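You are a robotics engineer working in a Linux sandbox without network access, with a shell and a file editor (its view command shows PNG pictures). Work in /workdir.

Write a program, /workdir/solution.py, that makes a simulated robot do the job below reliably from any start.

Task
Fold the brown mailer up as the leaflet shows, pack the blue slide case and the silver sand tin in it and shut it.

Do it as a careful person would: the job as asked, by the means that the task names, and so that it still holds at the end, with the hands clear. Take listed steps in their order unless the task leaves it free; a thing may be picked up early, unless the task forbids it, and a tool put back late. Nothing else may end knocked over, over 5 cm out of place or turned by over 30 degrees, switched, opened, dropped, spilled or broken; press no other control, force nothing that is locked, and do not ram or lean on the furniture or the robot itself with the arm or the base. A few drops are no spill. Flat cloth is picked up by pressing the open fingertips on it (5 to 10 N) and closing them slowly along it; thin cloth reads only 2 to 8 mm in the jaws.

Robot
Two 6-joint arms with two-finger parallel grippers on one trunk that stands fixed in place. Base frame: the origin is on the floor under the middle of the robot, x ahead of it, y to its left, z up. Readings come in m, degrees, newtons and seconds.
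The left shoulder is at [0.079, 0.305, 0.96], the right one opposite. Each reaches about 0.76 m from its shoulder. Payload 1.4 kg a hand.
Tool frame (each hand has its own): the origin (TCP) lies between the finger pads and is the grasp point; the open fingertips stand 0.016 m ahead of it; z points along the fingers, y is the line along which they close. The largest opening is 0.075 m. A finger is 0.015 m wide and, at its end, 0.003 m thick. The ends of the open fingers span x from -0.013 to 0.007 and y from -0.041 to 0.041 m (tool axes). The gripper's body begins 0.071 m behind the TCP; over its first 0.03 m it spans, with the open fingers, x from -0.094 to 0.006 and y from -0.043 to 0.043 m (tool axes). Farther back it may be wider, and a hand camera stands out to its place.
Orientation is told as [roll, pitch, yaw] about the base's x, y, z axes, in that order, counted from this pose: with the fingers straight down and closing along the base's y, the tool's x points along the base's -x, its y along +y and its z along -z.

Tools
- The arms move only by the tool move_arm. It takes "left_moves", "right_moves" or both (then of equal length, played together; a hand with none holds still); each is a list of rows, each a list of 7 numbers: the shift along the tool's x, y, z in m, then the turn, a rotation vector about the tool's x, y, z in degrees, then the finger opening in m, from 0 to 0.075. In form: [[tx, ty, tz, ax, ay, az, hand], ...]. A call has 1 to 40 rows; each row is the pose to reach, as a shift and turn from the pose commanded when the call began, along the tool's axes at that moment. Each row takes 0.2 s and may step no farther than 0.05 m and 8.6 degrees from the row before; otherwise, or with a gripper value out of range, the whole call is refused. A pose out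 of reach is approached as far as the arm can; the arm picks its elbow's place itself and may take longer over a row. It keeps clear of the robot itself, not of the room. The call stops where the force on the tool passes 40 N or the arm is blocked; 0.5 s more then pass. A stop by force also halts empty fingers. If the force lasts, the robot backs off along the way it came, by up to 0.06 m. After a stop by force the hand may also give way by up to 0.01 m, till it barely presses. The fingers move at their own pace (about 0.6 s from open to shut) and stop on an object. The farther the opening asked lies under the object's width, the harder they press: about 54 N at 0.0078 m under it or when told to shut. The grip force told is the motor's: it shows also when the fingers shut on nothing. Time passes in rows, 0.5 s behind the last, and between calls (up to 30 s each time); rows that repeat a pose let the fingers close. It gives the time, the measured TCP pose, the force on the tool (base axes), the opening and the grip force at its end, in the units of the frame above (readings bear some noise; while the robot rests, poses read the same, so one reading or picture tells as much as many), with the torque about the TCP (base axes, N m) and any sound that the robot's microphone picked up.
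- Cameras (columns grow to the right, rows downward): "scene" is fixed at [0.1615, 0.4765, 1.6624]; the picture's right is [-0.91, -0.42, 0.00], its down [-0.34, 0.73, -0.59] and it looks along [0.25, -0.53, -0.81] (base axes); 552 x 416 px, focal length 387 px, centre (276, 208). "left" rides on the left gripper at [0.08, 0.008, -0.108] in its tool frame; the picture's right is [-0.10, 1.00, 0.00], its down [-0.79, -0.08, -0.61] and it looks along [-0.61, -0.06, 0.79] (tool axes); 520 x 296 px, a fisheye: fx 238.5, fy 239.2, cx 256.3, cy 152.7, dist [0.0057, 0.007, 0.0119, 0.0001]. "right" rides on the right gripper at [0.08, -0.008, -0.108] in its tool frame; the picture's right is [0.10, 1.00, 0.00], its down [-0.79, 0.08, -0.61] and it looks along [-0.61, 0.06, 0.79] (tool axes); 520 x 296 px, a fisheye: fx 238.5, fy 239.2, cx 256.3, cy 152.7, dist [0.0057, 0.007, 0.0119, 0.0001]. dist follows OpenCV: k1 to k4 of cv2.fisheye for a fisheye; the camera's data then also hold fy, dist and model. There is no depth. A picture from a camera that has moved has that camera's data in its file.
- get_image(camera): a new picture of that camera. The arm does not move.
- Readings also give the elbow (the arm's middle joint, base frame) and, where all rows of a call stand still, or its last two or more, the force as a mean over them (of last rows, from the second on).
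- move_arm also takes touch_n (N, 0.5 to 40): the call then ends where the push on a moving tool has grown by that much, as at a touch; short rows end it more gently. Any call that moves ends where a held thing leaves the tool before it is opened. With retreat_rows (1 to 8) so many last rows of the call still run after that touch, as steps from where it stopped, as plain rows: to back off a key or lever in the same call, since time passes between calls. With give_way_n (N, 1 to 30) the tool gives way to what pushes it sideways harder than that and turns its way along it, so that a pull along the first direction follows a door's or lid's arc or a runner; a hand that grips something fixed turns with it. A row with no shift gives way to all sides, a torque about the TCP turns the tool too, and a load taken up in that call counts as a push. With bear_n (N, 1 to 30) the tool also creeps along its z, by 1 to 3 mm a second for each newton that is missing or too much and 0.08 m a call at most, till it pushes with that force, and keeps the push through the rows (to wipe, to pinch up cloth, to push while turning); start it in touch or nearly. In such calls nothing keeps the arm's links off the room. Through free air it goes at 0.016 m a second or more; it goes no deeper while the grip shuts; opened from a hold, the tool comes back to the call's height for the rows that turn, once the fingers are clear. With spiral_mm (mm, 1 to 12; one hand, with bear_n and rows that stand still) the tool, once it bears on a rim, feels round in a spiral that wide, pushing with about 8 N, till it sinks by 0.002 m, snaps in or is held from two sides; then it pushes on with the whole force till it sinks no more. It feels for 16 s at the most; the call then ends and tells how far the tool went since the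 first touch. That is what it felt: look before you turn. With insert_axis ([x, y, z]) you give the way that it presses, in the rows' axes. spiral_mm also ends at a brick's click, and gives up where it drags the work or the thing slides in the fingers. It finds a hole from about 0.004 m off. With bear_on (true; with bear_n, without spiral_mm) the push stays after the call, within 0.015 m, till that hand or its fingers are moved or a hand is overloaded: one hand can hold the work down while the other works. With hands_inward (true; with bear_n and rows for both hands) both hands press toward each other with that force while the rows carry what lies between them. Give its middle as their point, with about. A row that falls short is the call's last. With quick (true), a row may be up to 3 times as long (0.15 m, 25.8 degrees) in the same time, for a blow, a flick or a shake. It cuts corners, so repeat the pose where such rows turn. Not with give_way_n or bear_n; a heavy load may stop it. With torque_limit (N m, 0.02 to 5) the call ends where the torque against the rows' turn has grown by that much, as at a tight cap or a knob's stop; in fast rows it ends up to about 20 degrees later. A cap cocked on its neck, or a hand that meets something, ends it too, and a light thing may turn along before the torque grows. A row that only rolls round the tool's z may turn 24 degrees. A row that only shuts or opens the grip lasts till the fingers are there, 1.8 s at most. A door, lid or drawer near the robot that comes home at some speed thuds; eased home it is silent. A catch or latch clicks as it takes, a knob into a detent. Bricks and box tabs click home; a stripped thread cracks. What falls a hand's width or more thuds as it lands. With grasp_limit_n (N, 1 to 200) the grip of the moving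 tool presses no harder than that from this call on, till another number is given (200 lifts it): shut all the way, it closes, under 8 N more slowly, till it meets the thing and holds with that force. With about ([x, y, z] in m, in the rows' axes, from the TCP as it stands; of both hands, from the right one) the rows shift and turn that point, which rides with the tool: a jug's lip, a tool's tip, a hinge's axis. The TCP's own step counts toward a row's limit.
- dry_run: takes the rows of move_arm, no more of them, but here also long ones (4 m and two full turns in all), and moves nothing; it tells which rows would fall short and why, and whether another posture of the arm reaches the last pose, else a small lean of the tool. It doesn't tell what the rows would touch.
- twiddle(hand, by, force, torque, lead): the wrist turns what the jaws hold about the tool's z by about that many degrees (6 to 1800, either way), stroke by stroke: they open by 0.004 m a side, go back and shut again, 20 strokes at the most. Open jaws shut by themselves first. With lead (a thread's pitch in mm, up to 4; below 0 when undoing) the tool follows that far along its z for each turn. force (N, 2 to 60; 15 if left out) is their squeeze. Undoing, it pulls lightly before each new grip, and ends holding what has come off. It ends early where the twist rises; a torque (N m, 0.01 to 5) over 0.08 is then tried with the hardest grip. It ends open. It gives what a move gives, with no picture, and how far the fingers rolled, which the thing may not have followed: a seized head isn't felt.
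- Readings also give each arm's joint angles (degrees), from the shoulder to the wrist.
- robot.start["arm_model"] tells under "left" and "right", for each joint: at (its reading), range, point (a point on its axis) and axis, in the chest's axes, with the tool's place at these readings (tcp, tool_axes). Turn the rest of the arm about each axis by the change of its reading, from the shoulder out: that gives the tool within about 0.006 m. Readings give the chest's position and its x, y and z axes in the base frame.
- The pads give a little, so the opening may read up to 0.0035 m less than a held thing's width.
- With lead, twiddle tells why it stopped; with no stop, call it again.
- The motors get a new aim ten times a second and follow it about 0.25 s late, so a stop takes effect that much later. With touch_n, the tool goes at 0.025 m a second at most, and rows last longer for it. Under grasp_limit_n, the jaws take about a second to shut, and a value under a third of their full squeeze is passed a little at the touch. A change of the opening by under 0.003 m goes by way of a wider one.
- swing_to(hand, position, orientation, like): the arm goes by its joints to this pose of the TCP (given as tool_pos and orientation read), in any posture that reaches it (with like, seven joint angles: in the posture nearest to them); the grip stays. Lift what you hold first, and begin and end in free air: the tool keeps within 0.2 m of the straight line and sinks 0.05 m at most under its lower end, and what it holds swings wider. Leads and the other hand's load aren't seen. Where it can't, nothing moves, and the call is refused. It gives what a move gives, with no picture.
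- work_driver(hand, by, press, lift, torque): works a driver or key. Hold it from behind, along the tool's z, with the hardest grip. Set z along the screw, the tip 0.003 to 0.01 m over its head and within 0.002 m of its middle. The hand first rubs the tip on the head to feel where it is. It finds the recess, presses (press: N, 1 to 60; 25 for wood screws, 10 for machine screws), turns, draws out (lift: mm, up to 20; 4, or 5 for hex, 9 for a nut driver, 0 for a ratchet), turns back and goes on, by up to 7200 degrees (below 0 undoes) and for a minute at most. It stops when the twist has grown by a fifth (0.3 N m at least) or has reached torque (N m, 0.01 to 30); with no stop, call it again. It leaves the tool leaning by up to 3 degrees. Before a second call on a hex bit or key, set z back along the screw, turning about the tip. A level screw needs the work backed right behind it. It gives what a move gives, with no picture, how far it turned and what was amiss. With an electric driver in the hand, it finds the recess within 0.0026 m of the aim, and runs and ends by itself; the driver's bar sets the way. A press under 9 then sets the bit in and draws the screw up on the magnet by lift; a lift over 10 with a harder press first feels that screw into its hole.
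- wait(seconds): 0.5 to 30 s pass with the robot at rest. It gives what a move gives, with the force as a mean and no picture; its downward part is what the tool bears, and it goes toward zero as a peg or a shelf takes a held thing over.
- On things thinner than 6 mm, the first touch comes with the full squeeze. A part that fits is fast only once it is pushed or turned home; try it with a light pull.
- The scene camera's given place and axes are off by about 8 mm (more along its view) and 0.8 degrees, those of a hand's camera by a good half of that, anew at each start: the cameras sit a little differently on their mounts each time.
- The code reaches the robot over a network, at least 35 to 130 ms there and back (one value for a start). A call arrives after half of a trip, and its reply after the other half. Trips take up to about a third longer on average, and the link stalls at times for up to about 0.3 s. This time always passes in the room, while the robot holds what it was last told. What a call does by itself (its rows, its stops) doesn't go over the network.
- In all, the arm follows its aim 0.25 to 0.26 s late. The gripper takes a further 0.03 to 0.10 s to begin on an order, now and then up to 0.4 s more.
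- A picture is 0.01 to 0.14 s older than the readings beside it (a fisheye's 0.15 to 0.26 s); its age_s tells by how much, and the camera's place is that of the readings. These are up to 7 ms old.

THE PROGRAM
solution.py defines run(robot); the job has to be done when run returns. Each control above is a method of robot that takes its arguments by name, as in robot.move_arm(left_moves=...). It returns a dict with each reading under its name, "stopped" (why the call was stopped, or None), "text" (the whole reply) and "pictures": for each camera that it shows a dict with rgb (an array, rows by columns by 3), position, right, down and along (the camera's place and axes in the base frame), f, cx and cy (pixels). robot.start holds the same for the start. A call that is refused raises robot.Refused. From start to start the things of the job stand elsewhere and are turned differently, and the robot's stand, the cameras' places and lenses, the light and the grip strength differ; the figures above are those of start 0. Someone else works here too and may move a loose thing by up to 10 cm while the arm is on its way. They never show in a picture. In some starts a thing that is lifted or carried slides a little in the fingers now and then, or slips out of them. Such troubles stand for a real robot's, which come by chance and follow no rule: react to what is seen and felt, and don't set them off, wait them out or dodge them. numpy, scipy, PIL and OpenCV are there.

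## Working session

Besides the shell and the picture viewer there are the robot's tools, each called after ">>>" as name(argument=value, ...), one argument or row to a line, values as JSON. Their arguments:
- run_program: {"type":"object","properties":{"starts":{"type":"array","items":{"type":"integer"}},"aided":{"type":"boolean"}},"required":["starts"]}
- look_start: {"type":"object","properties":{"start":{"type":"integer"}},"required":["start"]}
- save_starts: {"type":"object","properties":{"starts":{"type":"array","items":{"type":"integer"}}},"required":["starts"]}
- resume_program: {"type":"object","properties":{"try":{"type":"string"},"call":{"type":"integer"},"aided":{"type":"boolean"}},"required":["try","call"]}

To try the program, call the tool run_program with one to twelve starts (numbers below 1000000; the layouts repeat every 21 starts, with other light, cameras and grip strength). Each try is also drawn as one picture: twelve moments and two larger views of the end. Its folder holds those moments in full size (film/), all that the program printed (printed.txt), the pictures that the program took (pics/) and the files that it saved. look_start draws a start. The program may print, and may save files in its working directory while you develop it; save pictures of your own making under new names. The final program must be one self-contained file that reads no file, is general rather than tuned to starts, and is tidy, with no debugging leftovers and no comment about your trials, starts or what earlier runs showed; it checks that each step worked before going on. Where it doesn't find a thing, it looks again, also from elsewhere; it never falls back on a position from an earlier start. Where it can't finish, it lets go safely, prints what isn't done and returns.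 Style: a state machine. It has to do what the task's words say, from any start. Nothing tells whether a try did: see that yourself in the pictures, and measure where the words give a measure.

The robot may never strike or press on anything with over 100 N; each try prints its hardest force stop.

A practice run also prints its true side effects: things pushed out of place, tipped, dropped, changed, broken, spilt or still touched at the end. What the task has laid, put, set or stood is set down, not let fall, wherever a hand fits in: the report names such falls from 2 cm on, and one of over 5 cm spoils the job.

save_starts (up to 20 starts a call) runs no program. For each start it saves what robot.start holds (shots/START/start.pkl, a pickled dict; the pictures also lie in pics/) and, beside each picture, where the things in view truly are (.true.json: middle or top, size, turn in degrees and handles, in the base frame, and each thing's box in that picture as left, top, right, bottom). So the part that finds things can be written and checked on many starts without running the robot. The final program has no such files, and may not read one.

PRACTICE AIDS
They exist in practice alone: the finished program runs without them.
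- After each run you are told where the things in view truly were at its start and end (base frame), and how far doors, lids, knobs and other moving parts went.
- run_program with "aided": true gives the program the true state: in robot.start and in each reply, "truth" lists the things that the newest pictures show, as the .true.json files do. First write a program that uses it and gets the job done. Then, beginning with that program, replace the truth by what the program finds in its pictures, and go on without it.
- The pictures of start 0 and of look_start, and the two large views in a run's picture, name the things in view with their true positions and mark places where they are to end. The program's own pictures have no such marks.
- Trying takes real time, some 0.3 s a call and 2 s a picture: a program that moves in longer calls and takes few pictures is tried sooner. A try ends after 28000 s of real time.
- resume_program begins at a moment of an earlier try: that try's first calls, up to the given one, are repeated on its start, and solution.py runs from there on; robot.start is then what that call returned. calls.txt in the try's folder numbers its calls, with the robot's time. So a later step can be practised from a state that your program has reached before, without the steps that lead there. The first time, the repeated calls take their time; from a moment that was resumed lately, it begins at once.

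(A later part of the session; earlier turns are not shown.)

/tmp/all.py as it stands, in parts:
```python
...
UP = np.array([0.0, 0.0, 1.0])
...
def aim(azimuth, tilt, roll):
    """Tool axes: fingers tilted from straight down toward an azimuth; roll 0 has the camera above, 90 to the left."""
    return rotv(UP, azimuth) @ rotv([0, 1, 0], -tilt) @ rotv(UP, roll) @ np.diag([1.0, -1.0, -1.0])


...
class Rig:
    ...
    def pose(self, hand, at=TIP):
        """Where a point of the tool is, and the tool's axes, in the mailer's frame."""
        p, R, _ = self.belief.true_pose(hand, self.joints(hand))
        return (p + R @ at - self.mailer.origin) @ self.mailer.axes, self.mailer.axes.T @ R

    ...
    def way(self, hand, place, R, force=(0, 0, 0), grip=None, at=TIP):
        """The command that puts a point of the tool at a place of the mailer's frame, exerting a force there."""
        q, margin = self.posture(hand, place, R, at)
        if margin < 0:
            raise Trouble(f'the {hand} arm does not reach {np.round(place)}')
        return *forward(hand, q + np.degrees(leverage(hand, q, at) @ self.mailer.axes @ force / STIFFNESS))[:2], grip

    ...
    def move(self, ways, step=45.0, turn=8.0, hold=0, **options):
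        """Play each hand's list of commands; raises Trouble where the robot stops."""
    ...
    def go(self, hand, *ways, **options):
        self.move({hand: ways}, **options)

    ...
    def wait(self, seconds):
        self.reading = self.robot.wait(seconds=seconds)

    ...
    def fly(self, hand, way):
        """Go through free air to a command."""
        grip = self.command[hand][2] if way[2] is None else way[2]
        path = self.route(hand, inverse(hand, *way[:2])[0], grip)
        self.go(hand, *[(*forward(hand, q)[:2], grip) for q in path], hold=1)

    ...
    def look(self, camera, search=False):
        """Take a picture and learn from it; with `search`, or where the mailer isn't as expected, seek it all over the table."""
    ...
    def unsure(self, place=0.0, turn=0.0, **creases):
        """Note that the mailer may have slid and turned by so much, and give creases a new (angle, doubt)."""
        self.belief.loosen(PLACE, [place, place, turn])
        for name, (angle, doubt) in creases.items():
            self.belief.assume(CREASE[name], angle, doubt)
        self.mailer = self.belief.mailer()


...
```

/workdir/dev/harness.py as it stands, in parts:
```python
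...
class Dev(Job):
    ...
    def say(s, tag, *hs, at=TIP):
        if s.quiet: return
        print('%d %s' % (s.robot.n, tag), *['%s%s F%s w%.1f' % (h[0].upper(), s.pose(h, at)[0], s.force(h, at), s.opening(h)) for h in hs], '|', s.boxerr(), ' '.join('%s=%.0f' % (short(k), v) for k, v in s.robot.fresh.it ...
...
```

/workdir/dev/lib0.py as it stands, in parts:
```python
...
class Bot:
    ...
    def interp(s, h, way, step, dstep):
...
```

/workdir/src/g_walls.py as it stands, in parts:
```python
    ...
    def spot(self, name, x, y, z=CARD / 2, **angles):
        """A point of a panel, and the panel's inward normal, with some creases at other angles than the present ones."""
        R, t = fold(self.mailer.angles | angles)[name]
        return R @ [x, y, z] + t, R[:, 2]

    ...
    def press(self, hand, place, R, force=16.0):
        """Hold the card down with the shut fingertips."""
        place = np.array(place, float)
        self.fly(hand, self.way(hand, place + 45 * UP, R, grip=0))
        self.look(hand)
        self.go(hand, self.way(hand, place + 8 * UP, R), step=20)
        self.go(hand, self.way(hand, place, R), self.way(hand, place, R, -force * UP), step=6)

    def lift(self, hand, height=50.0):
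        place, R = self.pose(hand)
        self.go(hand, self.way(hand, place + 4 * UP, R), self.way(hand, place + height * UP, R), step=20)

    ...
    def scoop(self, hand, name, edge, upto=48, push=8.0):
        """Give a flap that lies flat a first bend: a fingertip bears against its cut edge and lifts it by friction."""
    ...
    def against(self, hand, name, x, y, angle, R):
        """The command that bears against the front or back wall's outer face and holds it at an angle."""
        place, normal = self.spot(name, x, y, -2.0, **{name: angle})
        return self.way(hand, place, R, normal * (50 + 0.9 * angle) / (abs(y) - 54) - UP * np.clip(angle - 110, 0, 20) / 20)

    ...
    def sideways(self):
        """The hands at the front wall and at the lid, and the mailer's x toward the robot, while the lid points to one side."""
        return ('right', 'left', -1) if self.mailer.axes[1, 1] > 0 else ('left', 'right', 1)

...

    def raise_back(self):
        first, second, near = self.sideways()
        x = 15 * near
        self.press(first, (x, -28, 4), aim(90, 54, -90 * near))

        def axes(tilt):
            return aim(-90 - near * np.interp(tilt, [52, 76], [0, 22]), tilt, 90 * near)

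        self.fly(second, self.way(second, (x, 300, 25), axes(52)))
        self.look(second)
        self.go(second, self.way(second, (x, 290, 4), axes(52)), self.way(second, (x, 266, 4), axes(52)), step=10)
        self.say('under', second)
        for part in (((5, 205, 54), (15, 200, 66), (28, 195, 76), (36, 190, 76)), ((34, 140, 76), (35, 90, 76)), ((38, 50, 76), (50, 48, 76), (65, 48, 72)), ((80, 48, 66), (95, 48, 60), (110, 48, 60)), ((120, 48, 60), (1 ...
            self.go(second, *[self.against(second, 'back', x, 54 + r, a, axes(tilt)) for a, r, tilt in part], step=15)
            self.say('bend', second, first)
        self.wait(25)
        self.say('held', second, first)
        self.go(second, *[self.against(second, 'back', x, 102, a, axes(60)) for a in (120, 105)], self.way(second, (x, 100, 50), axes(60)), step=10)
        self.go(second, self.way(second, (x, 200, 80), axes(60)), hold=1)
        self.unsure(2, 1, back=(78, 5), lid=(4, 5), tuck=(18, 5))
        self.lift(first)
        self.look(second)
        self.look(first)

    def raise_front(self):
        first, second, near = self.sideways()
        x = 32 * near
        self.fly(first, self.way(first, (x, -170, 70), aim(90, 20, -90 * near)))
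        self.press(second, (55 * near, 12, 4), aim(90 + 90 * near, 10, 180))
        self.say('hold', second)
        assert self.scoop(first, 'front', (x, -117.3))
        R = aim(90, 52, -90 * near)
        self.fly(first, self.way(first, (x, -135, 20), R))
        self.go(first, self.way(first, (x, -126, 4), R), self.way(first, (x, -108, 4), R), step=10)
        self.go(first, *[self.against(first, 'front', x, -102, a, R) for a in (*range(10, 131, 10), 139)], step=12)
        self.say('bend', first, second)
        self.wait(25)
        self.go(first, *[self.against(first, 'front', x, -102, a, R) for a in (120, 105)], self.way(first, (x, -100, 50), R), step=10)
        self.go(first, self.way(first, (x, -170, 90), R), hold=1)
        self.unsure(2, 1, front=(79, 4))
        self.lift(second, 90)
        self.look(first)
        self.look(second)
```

View /workdir/runs/025_start6/film.png

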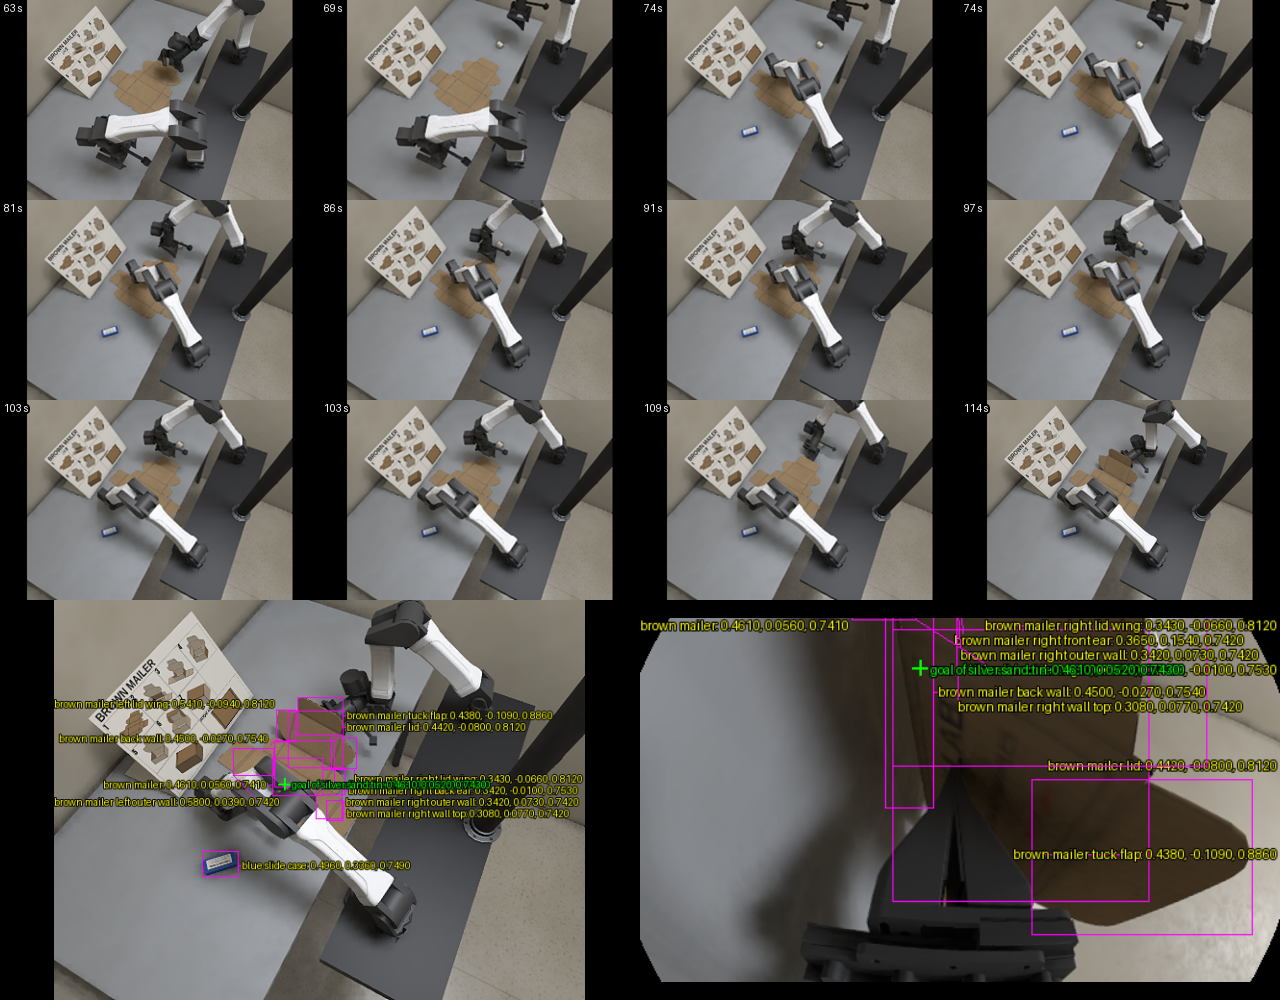

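```bash
cd /workdir; python3 - <<'EOF'
s=open('src/g_walls.py').read()
s=s.replace("np.interp(tilt, [52, 76], [0, 22])","np.interp(tilt, [52, 70], [0, 10])")
a=s.index("        for part in (((5, 205, 54)"); b=s.index("            self.go(second, *[self.against(second, 'back', x, 54 + r")
s=s[:a]+'''        for part in (((258, 18, 56), (247, 52, 68), (226, 90, 76), (210, 108, 76)), ((175, 72, 76), (150, 48, 76)), ((125, 26, 72), (100, 18, 70))):
            self.go(second, *[self.way(second, (x, y, z), axes(tilt)) for y, z, tilt in part], step=15)
            self.say('lift', second, first)
        for part in (((28, 48, 70), (38, 48, 72), (50, 48, 72), (65, 48, 70)), ((80, 48, 66), (95, 48, 60), (110, 48, 60)), ((120, 48, 60), (130, 48, 60), (138, 48, 60))):
'''+s[b:]
open('src/g_walls.py','w').write(s)
EOF
./mk "raise_back raise_front" 024/scoop_tuck
```

```text
/workdir/runs/024_start6/ck_scoop_tuck.pkl call 44
```

>>> resume_program(
  try="024_start6",
  call=44,
  aided=true,
)

```text
start 6: the program ran to its end; ended at 168 s after 29 calls; force stops 0; side effects: sample mailer lid is still touched; sample mailer flap is still touched; picture: runs/026_start6/film.png
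truly, at the start (base frame, m): brown mailer middle [0.461, 0.053, 0.741], turned 172.0 degrees; blue slide case middle [0.496, 0.336, 0.749], turned 46.0 degrees; brown mailer inside top [0.46, 0.049, 0.743], turned 172.0 degrees; silver sand tin middle [0.424, -0.367, 0.749], turned -23.0 degrees; brown mailer right lid wing middle [0.337, -0.1, 0.741], turned to 0.0 degrees (shut 90.0, open 0.0); brown mailer right back ear middle [0.341, -0.014, 0.741], turned to 0.0 degrees (shut 90.0, open 0.0); brown mailer lid middle [0.436, -0.114, 0.741], turned to -0.0 degrees (shut 90.0, open 0.0); brown mailer tuck flap middle [0.424, -0.194, 0.741], turned to -0.0 degrees (shut 90.0, open 0.0); brown mailer back wall middle [0.448, -0.032, 0.741], turned to -0.0 degrees (shut 90.0, open 0.0); brown mailer right outer wall middle [0.342, 0.071, 0.741], turned to -0.0 degrees (shut 90.0, open 0.0); brown mailer right wall top middle [0.308, 0.076, 0.741], turned to 0.0 degrees (shut 90.0, open 0.0); brown mailer right inner wall middle [0.274, 0.081, 0.741], turned to 0.0 degrees (shut 90.0, open 0.0); brown mailer left lid wing middle [0.535, -0.129, 0.741], turned to 0.0 degrees (shut 90.0, open 0.0); brown mailer left back ear middle [0.556, -0.046, 0.741], turned to 0.0 degrees (shut 90.0, open 0.0); brown mailer right front ear middle [0.366, 0.152, 0.741], turned to -0.0 degrees (shut 90.0, open 0.0); brown mailer front wall middle [0.473, 0.137, 0.741], turned to 0.0 degrees (shut 90.0, open 0.0)
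truly, at the end (base frame, m): brown mailer middle [0.455, 0.108, 0.741], turned 168.0 degrees; blue slide case middle [0.496, 0.336, 0.749], turned 46.0 degrees; brown mailer inside top [0.454, 0.104, 0.743], turned 168.0 degrees; silver sand tin middle [0.424, -0.367, 0.749], turned -23.0 degrees; brown mailer front wall middle [0.473, 0.192, 0.742], turned to -0.0 degrees (shut 90.0, open 0.0); brown mailer back wall middle [0.446, 0.065, 0.772], turned to 108.3 degrees (shut 90.0, open 0.0); brown mailer right back ear middle [0.34, 0.087, 0.77], turned to 0.1 degrees (shut 90.0, open 0.0); brown mailer right front ear middle [0.366, 0.213, 0.742], turned to 0.2 degrees (shut 90.0, open 0.0); brown mailer right outer wall middle [0.338, 0.133, 0.742], turned to 0.0 degrees (shut 90.0, open 0.0); brown mailer lid middle [0.45, 0.085, 0.853], turned to -7.1 degrees (shut 90.0, open 0.0); brown mailer right lid wing middle [0.352, 0.105, 0.853], turned to 0.2 degrees (shut 90.0, open 0.0); brown mailer left front ear middle [0.579, 0.168, 0.742], turned to 0.0 degrees (shut 90.0, open 0.0); brown mailer right wall top middle [0.304, 0.14, 0.742], turned to -0.0 degrees (shut 90.0, open 0.0); brown mailer left back ear middle [0.553, 0.042, 0.77], turned to 0.1 degrees (shut 90.0, open 0.0); brown mailer tuck flap middle [0.458, 0.122, 0.901], turned to 85.7 degrees (shut 90.0, open 0.0); brown mailer left outer wall middle [0.573, 0.084, 0.742], turned to 0.2 degrees (shut 90.0, open 0.0)
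truly, parts that move: brown mailer right lid wing turns from 90 (shut) to 0 (open) degrees: 0 at the start, 0 to 0.2 on the way, 0.2 at the end; brown mailer right back ear turns from 90 (shut) to 0 (open) degrees: 0 at the start, 0 to 0.1 on the way, 0.1 at the end; brown mailer lid turns from 90 (shut) to 0 (open) degrees: -0 at the start, -7.1 to 33.8 on the way, -7.1 at the end; brown mailer tuck flap turns from 90 (shut) to 0 (open) degrees: -0 at the start, -0 to 85.7 on the way, 85.7 at the end; brown mailer back wall turns from 90 (shut) to 0 (open) degrees: -0 at the start, -0.1 to 129.9 on the way, 108.3 at the end; brown mailer right outer wall turns from 90 (shut) to 0 (open) degrees: -0 at the start, -0 to 0.1 on the way, 0 at the end; brown mailer right wall top turns from 90 (shut) to 0 (open) degrees: 0 at the start, -0.1 to 0 on the way, -0 at the end; brown mailer right inner wall turns from 90 (shut) to 0 (open) degrees: 0 at the start, 0 to 0 on the way, -0 at the end
46 look left 0.89 box err 2 2 0.3 tuck=17(-1~1)
50 look right 0.68 box err 2 2 0.3 tuck=17(-0~1)
51 under R[ 15.7 266.5   2.5] F[-0.   0.5  0.8] w0.0 | box err 2 2 0.3 tuck=17
52 lift R[ 15.  210.5 105.7] F[ 0.1 -0.3  0.7] w0.0 L[ 16.3 -29.6  -0.3] F[ -0.3  -0.9 -14.7] w0.0 | box err 2 2 0.3 back=24 lid=13 tuck=22
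53 lift R[ 16.4 149.9  48. ] F[-0.   0.   0.6] w0.0 L[ 16.5 -29.6  -0.3] F[ -0.4  -0.9 -14.7] w0.0 | box err 2 2 0.3 back=14 lid=34 tuck=18
54 lift R[ 14.4 105.6  17.1] F[-0.5 -9.2 -1.6] w0.0 L[ 16.9 -33.2  -0.5] F[ -0.6   1.5 -16. ] w0.0 | box err 1 9 1.3 back=18 lid=26 tuck=17
55 bend R[15.5 80.  38.9] F[ 0.1 -3.8  1.6] w0.0 L[ 16.9 -33.1  -0.4] F[ -0.6   1.5 -16. ] w0.0 | box err 1 9 1.3 back=51 lid=22 tuck=17
56 bend R[15.2 41.3 48.8] F[ 0.3 -4.3 -1.3] w0.0 L[ 16.9 -33.2  -0.4] F[ -0.6   1.6 -16. ] w0.0 | box err 1 9 1.3 back=98 lid=22
57 bend R[16.5 21.8 34.7] F[ 0.1 -2.4 -3.6] w0.0 L[ 16.9 -33.1  -0.4] F[ -0.6   1.5 -16. ] w0.0 | box err 1 9 1.3 back=128 lid=21 tuck=17
58 held R[16.5 21.3 34.2] F[ 0.1 -1.4 -3.1] w0.0 L[ 16.9 -32.9  -0.4] F[ -0.5   1.4 -15.9] w0.0 | box err 2 8 1.3 back=130 lid=20 tuck=17
62 look right 0.85 box err 1 7 1.2 back=77(+9~2) lid=20(-11~3) tuck=17(+2~2)
63 look left 0.51 box err 2 7 1.5 back=77(+7~2) lid=20(-9~3) tuck=17(+4~2)
CHECKPOINT raise_back call 63 t=150
66 look right 0.00 box err -14 50 3.5 back=91(-7~2) lid=24(-14~3) tuck=17(+4~2)
68 hold R[59.  17.3 -1. ] F[ -0.    0.4 -12.6] w0.0 | box err -13 53 3.5 back=100 lid=26 tuck=17
70 look left 0.20 box err -13 53 4.5 back=102(-18~2) lid=17(-6~3) tuck=11(+10~2)
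call 73 ^^
  File "solution.py", line 858, in scoop
    self.go(hand, *[self.way(hand, edge + gap * out, R, -force * out - 1.5 * UP, at=at) for gap, force in ((8, 0), (0, 1), (0, push))], step=4)
    ~~~~~~~^^^^^^^^^^^^^^^^^^^^^^^^^^^^^^^^^^^^^^^^^^^^^^^^^^^^^^^^^^^^^^^^^^^^^^^^^^^^^^^^^^^^^^^^^^^^^^^^^^^^^^^^^^^^^^^^^^^^^^^^^^^^^^^^^^^^
  File "solution.py", line 683, in go
    self.move({hand: ways}, **options)
    ~~~~~~~~~^^^^^^^^^^^^^^^^^^^^^^^^^
  File "solution.py", line 680, in move
    raise Trouble(f'the robot stopped: {why}')
<run_path>.Trouble: the robot stopped: stopped in row 7 (right hand): the arm was blocked (forearm on something outside); the commanded pose is now the measured one
```

```bash
cd /workdir; python3 - <<'EOF'
s=open('src/g_walls.py').read()
s=s[:s.index("    def raise_back")]+'''    def raise_front(self):
        first, second, near = self.sideways()
        x = 32 * near
        self.fly(first, self.way(first, (x, -150, 70), aim(90, 20, -90 * near)))
        self.press(second, (x, 25, 4), aim(-90, 50, 90 * near))
        assert self.scoop(first, 'front', (x, -117.3))
        R = aim(90, 52, -90 * near)
        self.fly(first, self.way(first, (x, -135, 20), R))
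        self.go(first, self.way(first, (x, -126, 4), R), self.way(first, (x, -108, 4), R), step=10)
        self.go(first, *[self.against(first, 'front', x, -102, a, aim(90, np.interp(a, [30, 90], [52, 58]), -90 * near)) for a in range(10, 131, 10)], step=12)
        place, normal = self.spot('front', x, -102, -2.0, front=140)
        self.go(first, self.way(first, place, aim(90, 58, -90 * near), 3.5 * normal - 4 * UP), step=4)
        self.say('bend', first)
        self.unsure(2, 1, front=(138, 4))
        self.lift(second)
        self.say('left', first)
        self.look(second)

    def raise_back(self):
        first, second, near = self.sideways()
        x = 15 * near

        def axes(tilt):
            return aim(-90 - near * np.interp(tilt, [52, 70], [0, 10]), tilt, 90 * near)

        self.fly(second, self.way(second, (x, 300, 25), axes(52)))
        self.look(second)
        for part in (((290, 4, 52, 0), (224, 4, 52, 0)), ((222, 14, 60, 15), (218, 27, 66, 45)), ((188, 27, 66, 45),), ((175, 16, 66, 10), (150, 13, 66, 0)), ((98, 14, 66, 0),)):
            self.go(second, *[self.way(second, (x, y, z), axes(tilt), grip=grip) for y, z, tilt, grip in part], step=10)
            self.say('lift', second, first)
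        for part in (((30, 48, 68), (40, 48, 70), (50, 48, 70), (65, 48, 70)), ((80, 48, 66), (95, 48, 60), (110, 48, 60)), ((120, 48, 60), (130, 48, 60), (141, 48, 60))):
            self.go(second, *[self.against(second, 'back', x, 54 + r, a, axes(tilt)) for a, r, tilt in part], step=15)
            self.say('bend', second, first)
        self.wait(25)
        self.say('held', second, first)
        RA, R = self.pose(first)[1], axes(60)
        self.move({first: [self.against(first, 'front', 32 * near, -102, a, RA) for a in (130, 120, 105)] + [self.way(first, (32 * near, -100, 50), RA)],
                   second: [self.against(second, 'back', x, 102, a, R) for a in (130, 120, 105)] + [self.way(second, (x, 100, 50), R)]}, step=8)
        self.unsure(4, 2, front=(82, 4), back=(79, 5), lid=(3, 8), tuck=(17, 6))
        self.move({first: [self.way(first, (32 * near, -170, 80), RA)], second: [self.way(second, (x, 190, 80), R)]}, hold=1)
        self.look(first)
        self.look(second)

'''
open('src/g_walls.py','w').write(s)
EOF
./mk "raise_front raise_back" 024/scoop_tuck
```

```text
/workdir/runs/024_start6/ck_scoop_tuck.pkl call 44
```

>>> resume_program(
  try="024_start6",
  call=44,
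  aided=true,
)

```text
start 6: the program ran to its end; ended at 120 s after 14 calls; force stops 0; side effects: sample mailer is still touched; picture: runs/027_start6/film.png
truly, at the start (base frame, m): brown mailer middle [0.461, 0.053, 0.741], turned 172.0 degrees; blue slide case middle [0.496, 0.336, 0.749], turned 46.0 degrees; brown mailer inside top [0.46, 0.049, 0.743], turned 172.0 degrees; silver sand tin middle [0.424, -0.367, 0.749], turned -23.0 degrees; brown mailer right lid wing middle [0.337, -0.1, 0.741], turned to 0.0 degrees (shut 90.0, open 0.0); brown mailer right back ear middle [0.341, -0.014, 0.741], turned to 0.0 degrees (shut 90.0, open 0.0); brown mailer lid middle [0.436, -0.114, 0.741], turned to -0.0 degrees (shut 90.0, open 0.0); brown mailer tuck flap middle [0.424, -0.194, 0.741], turned to -0.0 degrees (shut 90.0, open 0.0); brown mailer back wall middle [0.448, -0.032, 0.741], turned to -0.0 degrees (shut 90.0, open 0.0); brown mailer right outer wall middle [0.342, 0.071, 0.741], turned to -0.0 degrees (shut 90.0, open 0.0); brown mailer right wall top middle [0.308, 0.076, 0.741], turned to 0.0 degrees (shut 90.0, open 0.0); brown mailer right inner wall middle [0.274, 0.081, 0.741], turned to 0.0 degrees (shut 90.0, open 0.0); brown mailer left lid wing middle [0.535, -0.129, 0.741], turned to 0.0 degrees (shut 90.0, open 0.0); brown mailer left back ear middle [0.556, -0.046, 0.741], turned to 0.0 degrees (shut 90.0, open 0.0); brown mailer right front ear middle [0.366, 0.152, 0.741], turned to -0.0 degrees (shut 90.0, open 0.0); brown mailer front wall middle [0.473, 0.137, 0.741], turned to 0.0 degrees (shut 90.0, open 0.0)
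truly, at the end (base frame, m): brown mailer middle [0.461, 0.055, 0.741], turned 172.0 degrees; blue slide case middle [0.496, 0.336, 0.749], turned 46.0 degrees; brown mailer inside top [0.46, 0.051, 0.743], turned 172.0 degrees; silver sand tin middle [0.424, -0.367, 0.749], turned -23.0 degrees; brown mailer front wall middle [0.473, 0.138, 0.75], turned to 16.4 degrees (shut 90.0, open 0.0); brown mailer back wall middle [0.449, -0.03, 0.741], turned to 0.0 degrees (shut 90.0, open 0.0); brown mailer right back ear middle [0.341, -0.013, 0.742], turned to 0.1 degrees (shut 90.0, open 0.0); brown mailer right outer wall middle [0.342, 0.072, 0.741], turned to 0.0 degrees (shut 90.0, open 0.0); brown mailer right front ear middle [0.365, 0.152, 0.75], turned to 0.0 degrees (shut 90.0, open 0.0); brown mailer right wall top middle [0.308, 0.077, 0.742], turned to -0.0 degrees (shut 90.0, open 0.0); brown mailer lid middle [0.437, -0.113, 0.742], turned to 0.0 degrees (shut 90.0, open 0.0); brown mailer left front ear middle [0.58, 0.121, 0.75], turned to -0.0 degrees (shut 90.0, open 0.0); brown mailer right lid wing middle [0.337, -0.099, 0.742], turned to 0.2 degrees (shut 90.0, open 0.0); brown mailer left back ear middle [0.557, -0.044, 0.742], turned to 0.1 degrees (shut 90.0, open 0.0); brown mailer left outer wall middle [0.58, 0.037, 0.742], turned to 0.0 degrees (shut 90.0, open 0.0); brown mailer right inner wall middle [0.274, 0.082, 0.742], turned to -0.0 degrees (shut 90.0, open 0.0)
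truly, parts that move: brown mailer right lid wing turns from 90 (shut) to 0 (open) degrees: 0 at the start, 0 to 0.2 on the way, 0.2 at the end; brown mailer right back ear turns from 90 (shut) to 0 (open) degrees: 0 at the start, 0 to 0.1 on the way, 0.1 at the end; brown mailer lid turns from 90 (shut) to 0 (open) degrees: -0 at the start, -0 to -0 on the way, 0 at the end; brown mailer tuck flap turns from 90 (shut) to 0 (open) degrees: -0 at the start, -0 to 16.6 on the way, 16.6 at the end; brown mailer back wall turns from 90 (shut) to 0 (open) degrees: -0 at the start, -0.1 to -0 on the way, 0 at the end; brown mailer right outer wall turns from 90 (shut) to 0 (open) degrees: -0 at the start, -0 to -0 on the way, 0 at the end; brown mailer right wall top turns from 90 (shut) to 0 (open) degrees: 0 at the start, 0 to 0 on the way, -0 at the end; brown mailer right inner wall turns from 90 (shut) to 0 (open) degrees: 0 at the start, 0 to 0 on the way, -0 at the end
47 look right 0.87 box err 1 3 0.2 
51 look left 0.79 box err 2 2 0.3 
56 arc L[ 26.2 -65.1  38.9] F[-0.1  1.5 -1.5] w0.0 | box err 2 2 0.3 front=16
58 look left 0.86 box err 2 0 0.2 front=16(+2~2)
call 58 Traceback (most recent call last):
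  File "solution.py", line 989, in dev_run
    f, *args = name.split(':'); getattr(j, f)(*[eval(a) for a in args]); name = name.replace(':', '').replace("'", '')
                                ~~~~~~~~~~~~~^^^^^^^^^^^^^^^^^^^^^^^^^^
  File "solution.py", line 897, in raise_front
    assert self.scoop(first, 'front', (x, -117.3))
           ~~~~~~~~~~^^^^^^^^^^^^^^^^^^^^^^^^^^^^^
AssertionError
```

```bash
cd /workdir; ls; wc -l src/*.py; cat mk
```

```text
dev
geom.py
mk
pics
runs
shots
solution.py
src
start0
  107 src/a_head.py
   58 src/b_model.py
  279 src/c_vis.py
  143 src/d_belief.py
  183 src/e_rig.py
   44 src/f_job.py
  120 src/g_walls.py
  934 total
#!/usr/bin/env python3
"""mk 'step step ...' [checkpoint-file] [extra.py]"""
import sys, glob, base64, zlib, pickle
src = ''.join(open(f).read() for f in sorted(glob.glob('/workdir/src/[a-y]_*.py')))
src += open('/workdir/dev/harness.py').read()
ck = ''
for a in sys.argv[2:]:
    if a.endswith('.py'): src += open(a).read()
    else:
        run, name = a.split('/'); f = glob.glob('/workdir/runs/%s*/ck_%s.pkl' % (run, name))[0]
        ck = base64.b64encode(zlib.compress(open(f, 'rb').read())).decode(); print(f, 'call', pickle.load(open(f, 'rb'))[2])
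steps = ', '.join(s[1:] if s[0] == '@' else repr(s) for s in sys.argv[1].split())
open('/workdir/solution.py', 'w').write(src + '\nCHECKPOINT = %r\ndef run(robot):\n    dev_run(robot, [%s])\n' % (ck, steps))
compile(open('/workdir/solution.py').read(), 's', 'exec')
```

```bash
cd /workdir; cat src/a_head.py src/b_model.py
```

```text
"""Fold the brown mailer, pack the slide case and the sand tin in it and shut it.

Lengths are in mm, angles in degrees and forces in N; only the calls to the robot use metres.
"""
import copy
import itertools

import cv2
import numpy as np
from scipy import ndimage
from scipy.spatial.transform import Rotation as Rot

TABLE = 740.0
UP = np.array([0.0, 0.0, 1.0])
HANDS = ('left', 'right')
SIDE = {'left': 1, 'right': -1}
OTHER = {'left': 'right', 'right': 'left'}


class Trouble(Exception):
    """A step that can't be carried out as things stand."""


# ---------------------------------------------------------------- geometry
def turn_by(vector):
    return Rot.from_rotvec(np.radians(vector)).as_matrix()


def turn_of(R):
    return np.degrees(Rot.from_matrix(R).as_rotvec())


def rotv(axis, angle):
    return turn_by(np.asarray(axis, float) * angle / np.linalg.norm(axis))


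def unit(azimuth):
    return np.array([np.cos(np.radians(azimuth)), np.sin(np.radians(azimuth)), 0.0])


def wrap(angle, period=360):
    return (angle + period / 2) % period - period / 2


def aim(azimuth, tilt, roll):
    """Tool axes: fingers tilted from straight down toward an azimuth; roll 0 has the camera above, 90 to the left."""
    return rotv(UP, azimuth) @ rotv([0, 1, 0], -tilt) @ rotv(UP, roll) @ np.diag([1.0, -1.0, -1.0])


# ---------------------------------------------------------------- the arms
RANGES = np.array([[-148, 173], [-88, 118], [2, 175], [-88, 88], [2, 178], [-118, 118]], float)
STIFFNESS = np.array([180.0, 220.0, 180.0, 11.0, 10.5, 11.0]) * 1000    # N mm per radian
MIRROR = {'right': np.eye(3), 'left': np.diag([1.0, -1.0, 1.0])}
SHOULDER = np.array([60.0, -300.0, 960.0])
WRIST = np.array([-44.0, 0.0, -166.3])
UPPER_ARM, FOREARM, WRIST_LINK, ELBOW_KINK = 264.0, 252.2, 74.0, 13.75
TIP = np.array([1.0, 0.0, 16.0])
OPEN = 75.0


def inverse(hand, p, R):
    """Joint angles for a pose of the TCP, and how far they stay from their limits (below 0: out of reach)."""
    M = MIRROR[hand]
    p, R = M @ p, M @ R @ M
    w = p + R @ WRIST - SHOULDER
    swing = np.degrees(np.arctan2(w[1], w[0]))
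    ahead, z = unit(swing), R[:, 2]
    pitch = np.arctan2(z @ ahead, z[2]) % (2 * np.pi)
    r, h = w @ ahead - 20 - WRIST_LINK * np.sin(pitch), w[2] - WRIST_LINK * np.cos(pitch)
    bend = np.arccos(np.clip((r * r + h * h - UPPER_ARM ** 2 - FOREARM ** 2) / (2 * UPPER_ARM * FOREARM), -1, 1))
    lift = np.arctan2(r, h) - np.arctan2(FOREARM * np.sin(bend), UPPER_ARM + FOREARM * np.cos(bend))
    elbow = bend + np.radians(ELBOW_KINK)
    x0 = np.cos(pitch) * ahead - np.sin(pitch) * UP
    q = np.r_[swing, np.degrees([lift, elbow, pitch - lift - elbow, np.arccos(np.clip(z @ unit(swing + 90), -1, 1)),
                                 np.arctan2(np.cross(x0, R[:, 0]) @ z, x0 @ R[:, 0])])]
    return q, min((q - RANGES[:, 0]).min(), (RANGES[:, 1] - q).min(), UPPER_ARM + FOREARM - np.hypot(r, h))


def forward(hand, q):
    """The TCP's place, the tool's axes, and the Jacobian (mm and radians per radian)."""
    ahead, across = unit(q[0]), unit(q[0] + 90)

    def direction(angle):
        return np.sin(np.radians(angle)) * ahead + np.cos(np.radians(angle)) * UP

    pitch = q[1] + q[2] + q[3]
    shoulder = SHOULDER + 20 * ahead
    elbow = shoulder + UPPER_ARM * direction(q[1])
    cuff = elbow + FOREARM * direction(q[1] + q[2] - ELBOW_KINK)
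    wrist = cuff + WRIST_LINK * direction(pitch)
    x0 = direction(pitch + 90)
    z = rotv(x0, q[4] - 90) @ direction(pitch)
    x = rotv(z, q[5]) @ x0
    R = np.column_stack([x, np.cross(z, x), z])
    p = wrist - R @ WRIST
    axes = np.array([UP, across, across, across, x0, z])
    sweep = np.cross(axes, p - np.array([SHOULDER, shoulder, elbow, cuff, wrist, wrist]))
    M = MIRROR[hand]
    return M @ p, M @ R @ M, np.vstack([M @ sweep.T, np.linalg.det(M) * M @ axes.T])


def leverage(hand, q, at):
    """Joint torques (N mm) for each newton that the tool's point `at` exerts."""
    _, R, J = forward(hand, q)
    return J[:3].T + np.cross(J[3:].T, R @ at)


# ---------------------------------------------------------------- the mailer
# Box frame, mm: origin under the middle of the base, x along its long side, y toward the lid, z up.
CARD = 3.0


def flip(points, sx=1, sy=1):
    return [(sx * x, sy * y) for x, y in points]


def symmetric(half):
    return half + flip(half, -1)[::-1]


def make_panels():
    """name -> (parent, point on the crease, direction away from the crease, outline), all as laid flat."""
    notch = [(10.5 * np.sin(a), -117.3 + 10.5 * np.cos(a)) for a in np.radians([22, 56, 90])]
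    corner = [(51.5 + 22 * np.cos(a), 257.5 + 22 * np.sin(a)) for a in np.radians([0, 30, 60, 90])]
    ear = [(85, 57.5), (131, 57.5), (135.5, 62), (135.5, 99.5), (110, 114), (85, 115)]
    wing = [(77, 119.5), (84, 120), (95, 124), (105, 130.5), (120, 148), (131.5, 163), (131.5, 195), (79, 215), (77, 215)]
    inner = [(158, 52), (219.5, 48.5), (219.5, 38), (222.5, 37), (222.5, 20), (219.5, 19)]
    panels = {
        'base': (None, (0, 0), (0, 0), symmetric([(88.3, -54.1), (88.3, 54.1)])),
        'front': ('base', (0, -54.1), (0, -1), symmetric(notch + [(85, -117.3), (85, -54.1)])),
        'back': ('base', (0, 54.1), (0, 1), symmetric([(85, 54.1), (85, 117)])),
        'lid': ('back', (0, 117), (0, 1), symmetric([(77, 117), (77, 215), (78.5, 215.5), (78.5, 221.7)])),
        'tuck': ('lid', (0, 221.7), (0, 1), symmetric([(73.5, 221.7)] + corner)),
    }
    for s, k in ((1, '+'), (-1, '-')):
        panels['wing' + k] = ('lid', (77 * s, 0), (s, 0), flip(wing, s))
        panels['front_ear' + k] = ('front', (85 * s, 0), (s, 0), flip(ear, s, -1))
        panels['back_ear' + k] = ('back', (85 * s, 0), (s, 0), flip(ear, s))
        panels['outer' + k] = ('base', (88.3 * s, 0), (s, 0), flip([(88.3, -55.5), (151.4, -55.5), (151.4, 55.5), (88.3, 55.5)], s))
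        panels['top' + k] = ('outer' + k, (151.4 * s, 0), (s, 0), flip([(151.4, -52), (158, -52), (158, 52), (151.4, 52)], s))
        panels['inner' + k] = ('top' + k, (158 * s, 0), (s, 0), flip(inner + flip(inner, 1, -1)[::-1], s))
    return {n: (parent, np.array([*at, CARD / 2]), np.array([*out, 0.0]), np.array(outline, float))
            for n, (parent, at, out, outline) in panels.items()}


PANELS = make_panels()
CREASES = [n for n in PANELS if n != 'base']


def fold(angles):
    """name -> (R, t) that takes a panel's flat coordinates to the box frame."""
    poses = {'base': (np.eye(3), np.zeros(3))}
    for name in CREASES:
        parent, at, out, _ = PANELS[name]
        R = rotv([out[1], -out[0], 0], angles.get(name, 0.0))
        Rp, tp = poses[parent]
        poses[name] = (Rp @ R, Rp @ (at - R @ at) + tp)
    return poses


def on_panel(angles, name, x, y, z=CARD / 2):
    R, t = fold(angles)[name]
    return R @ [x, y, z] + t
```

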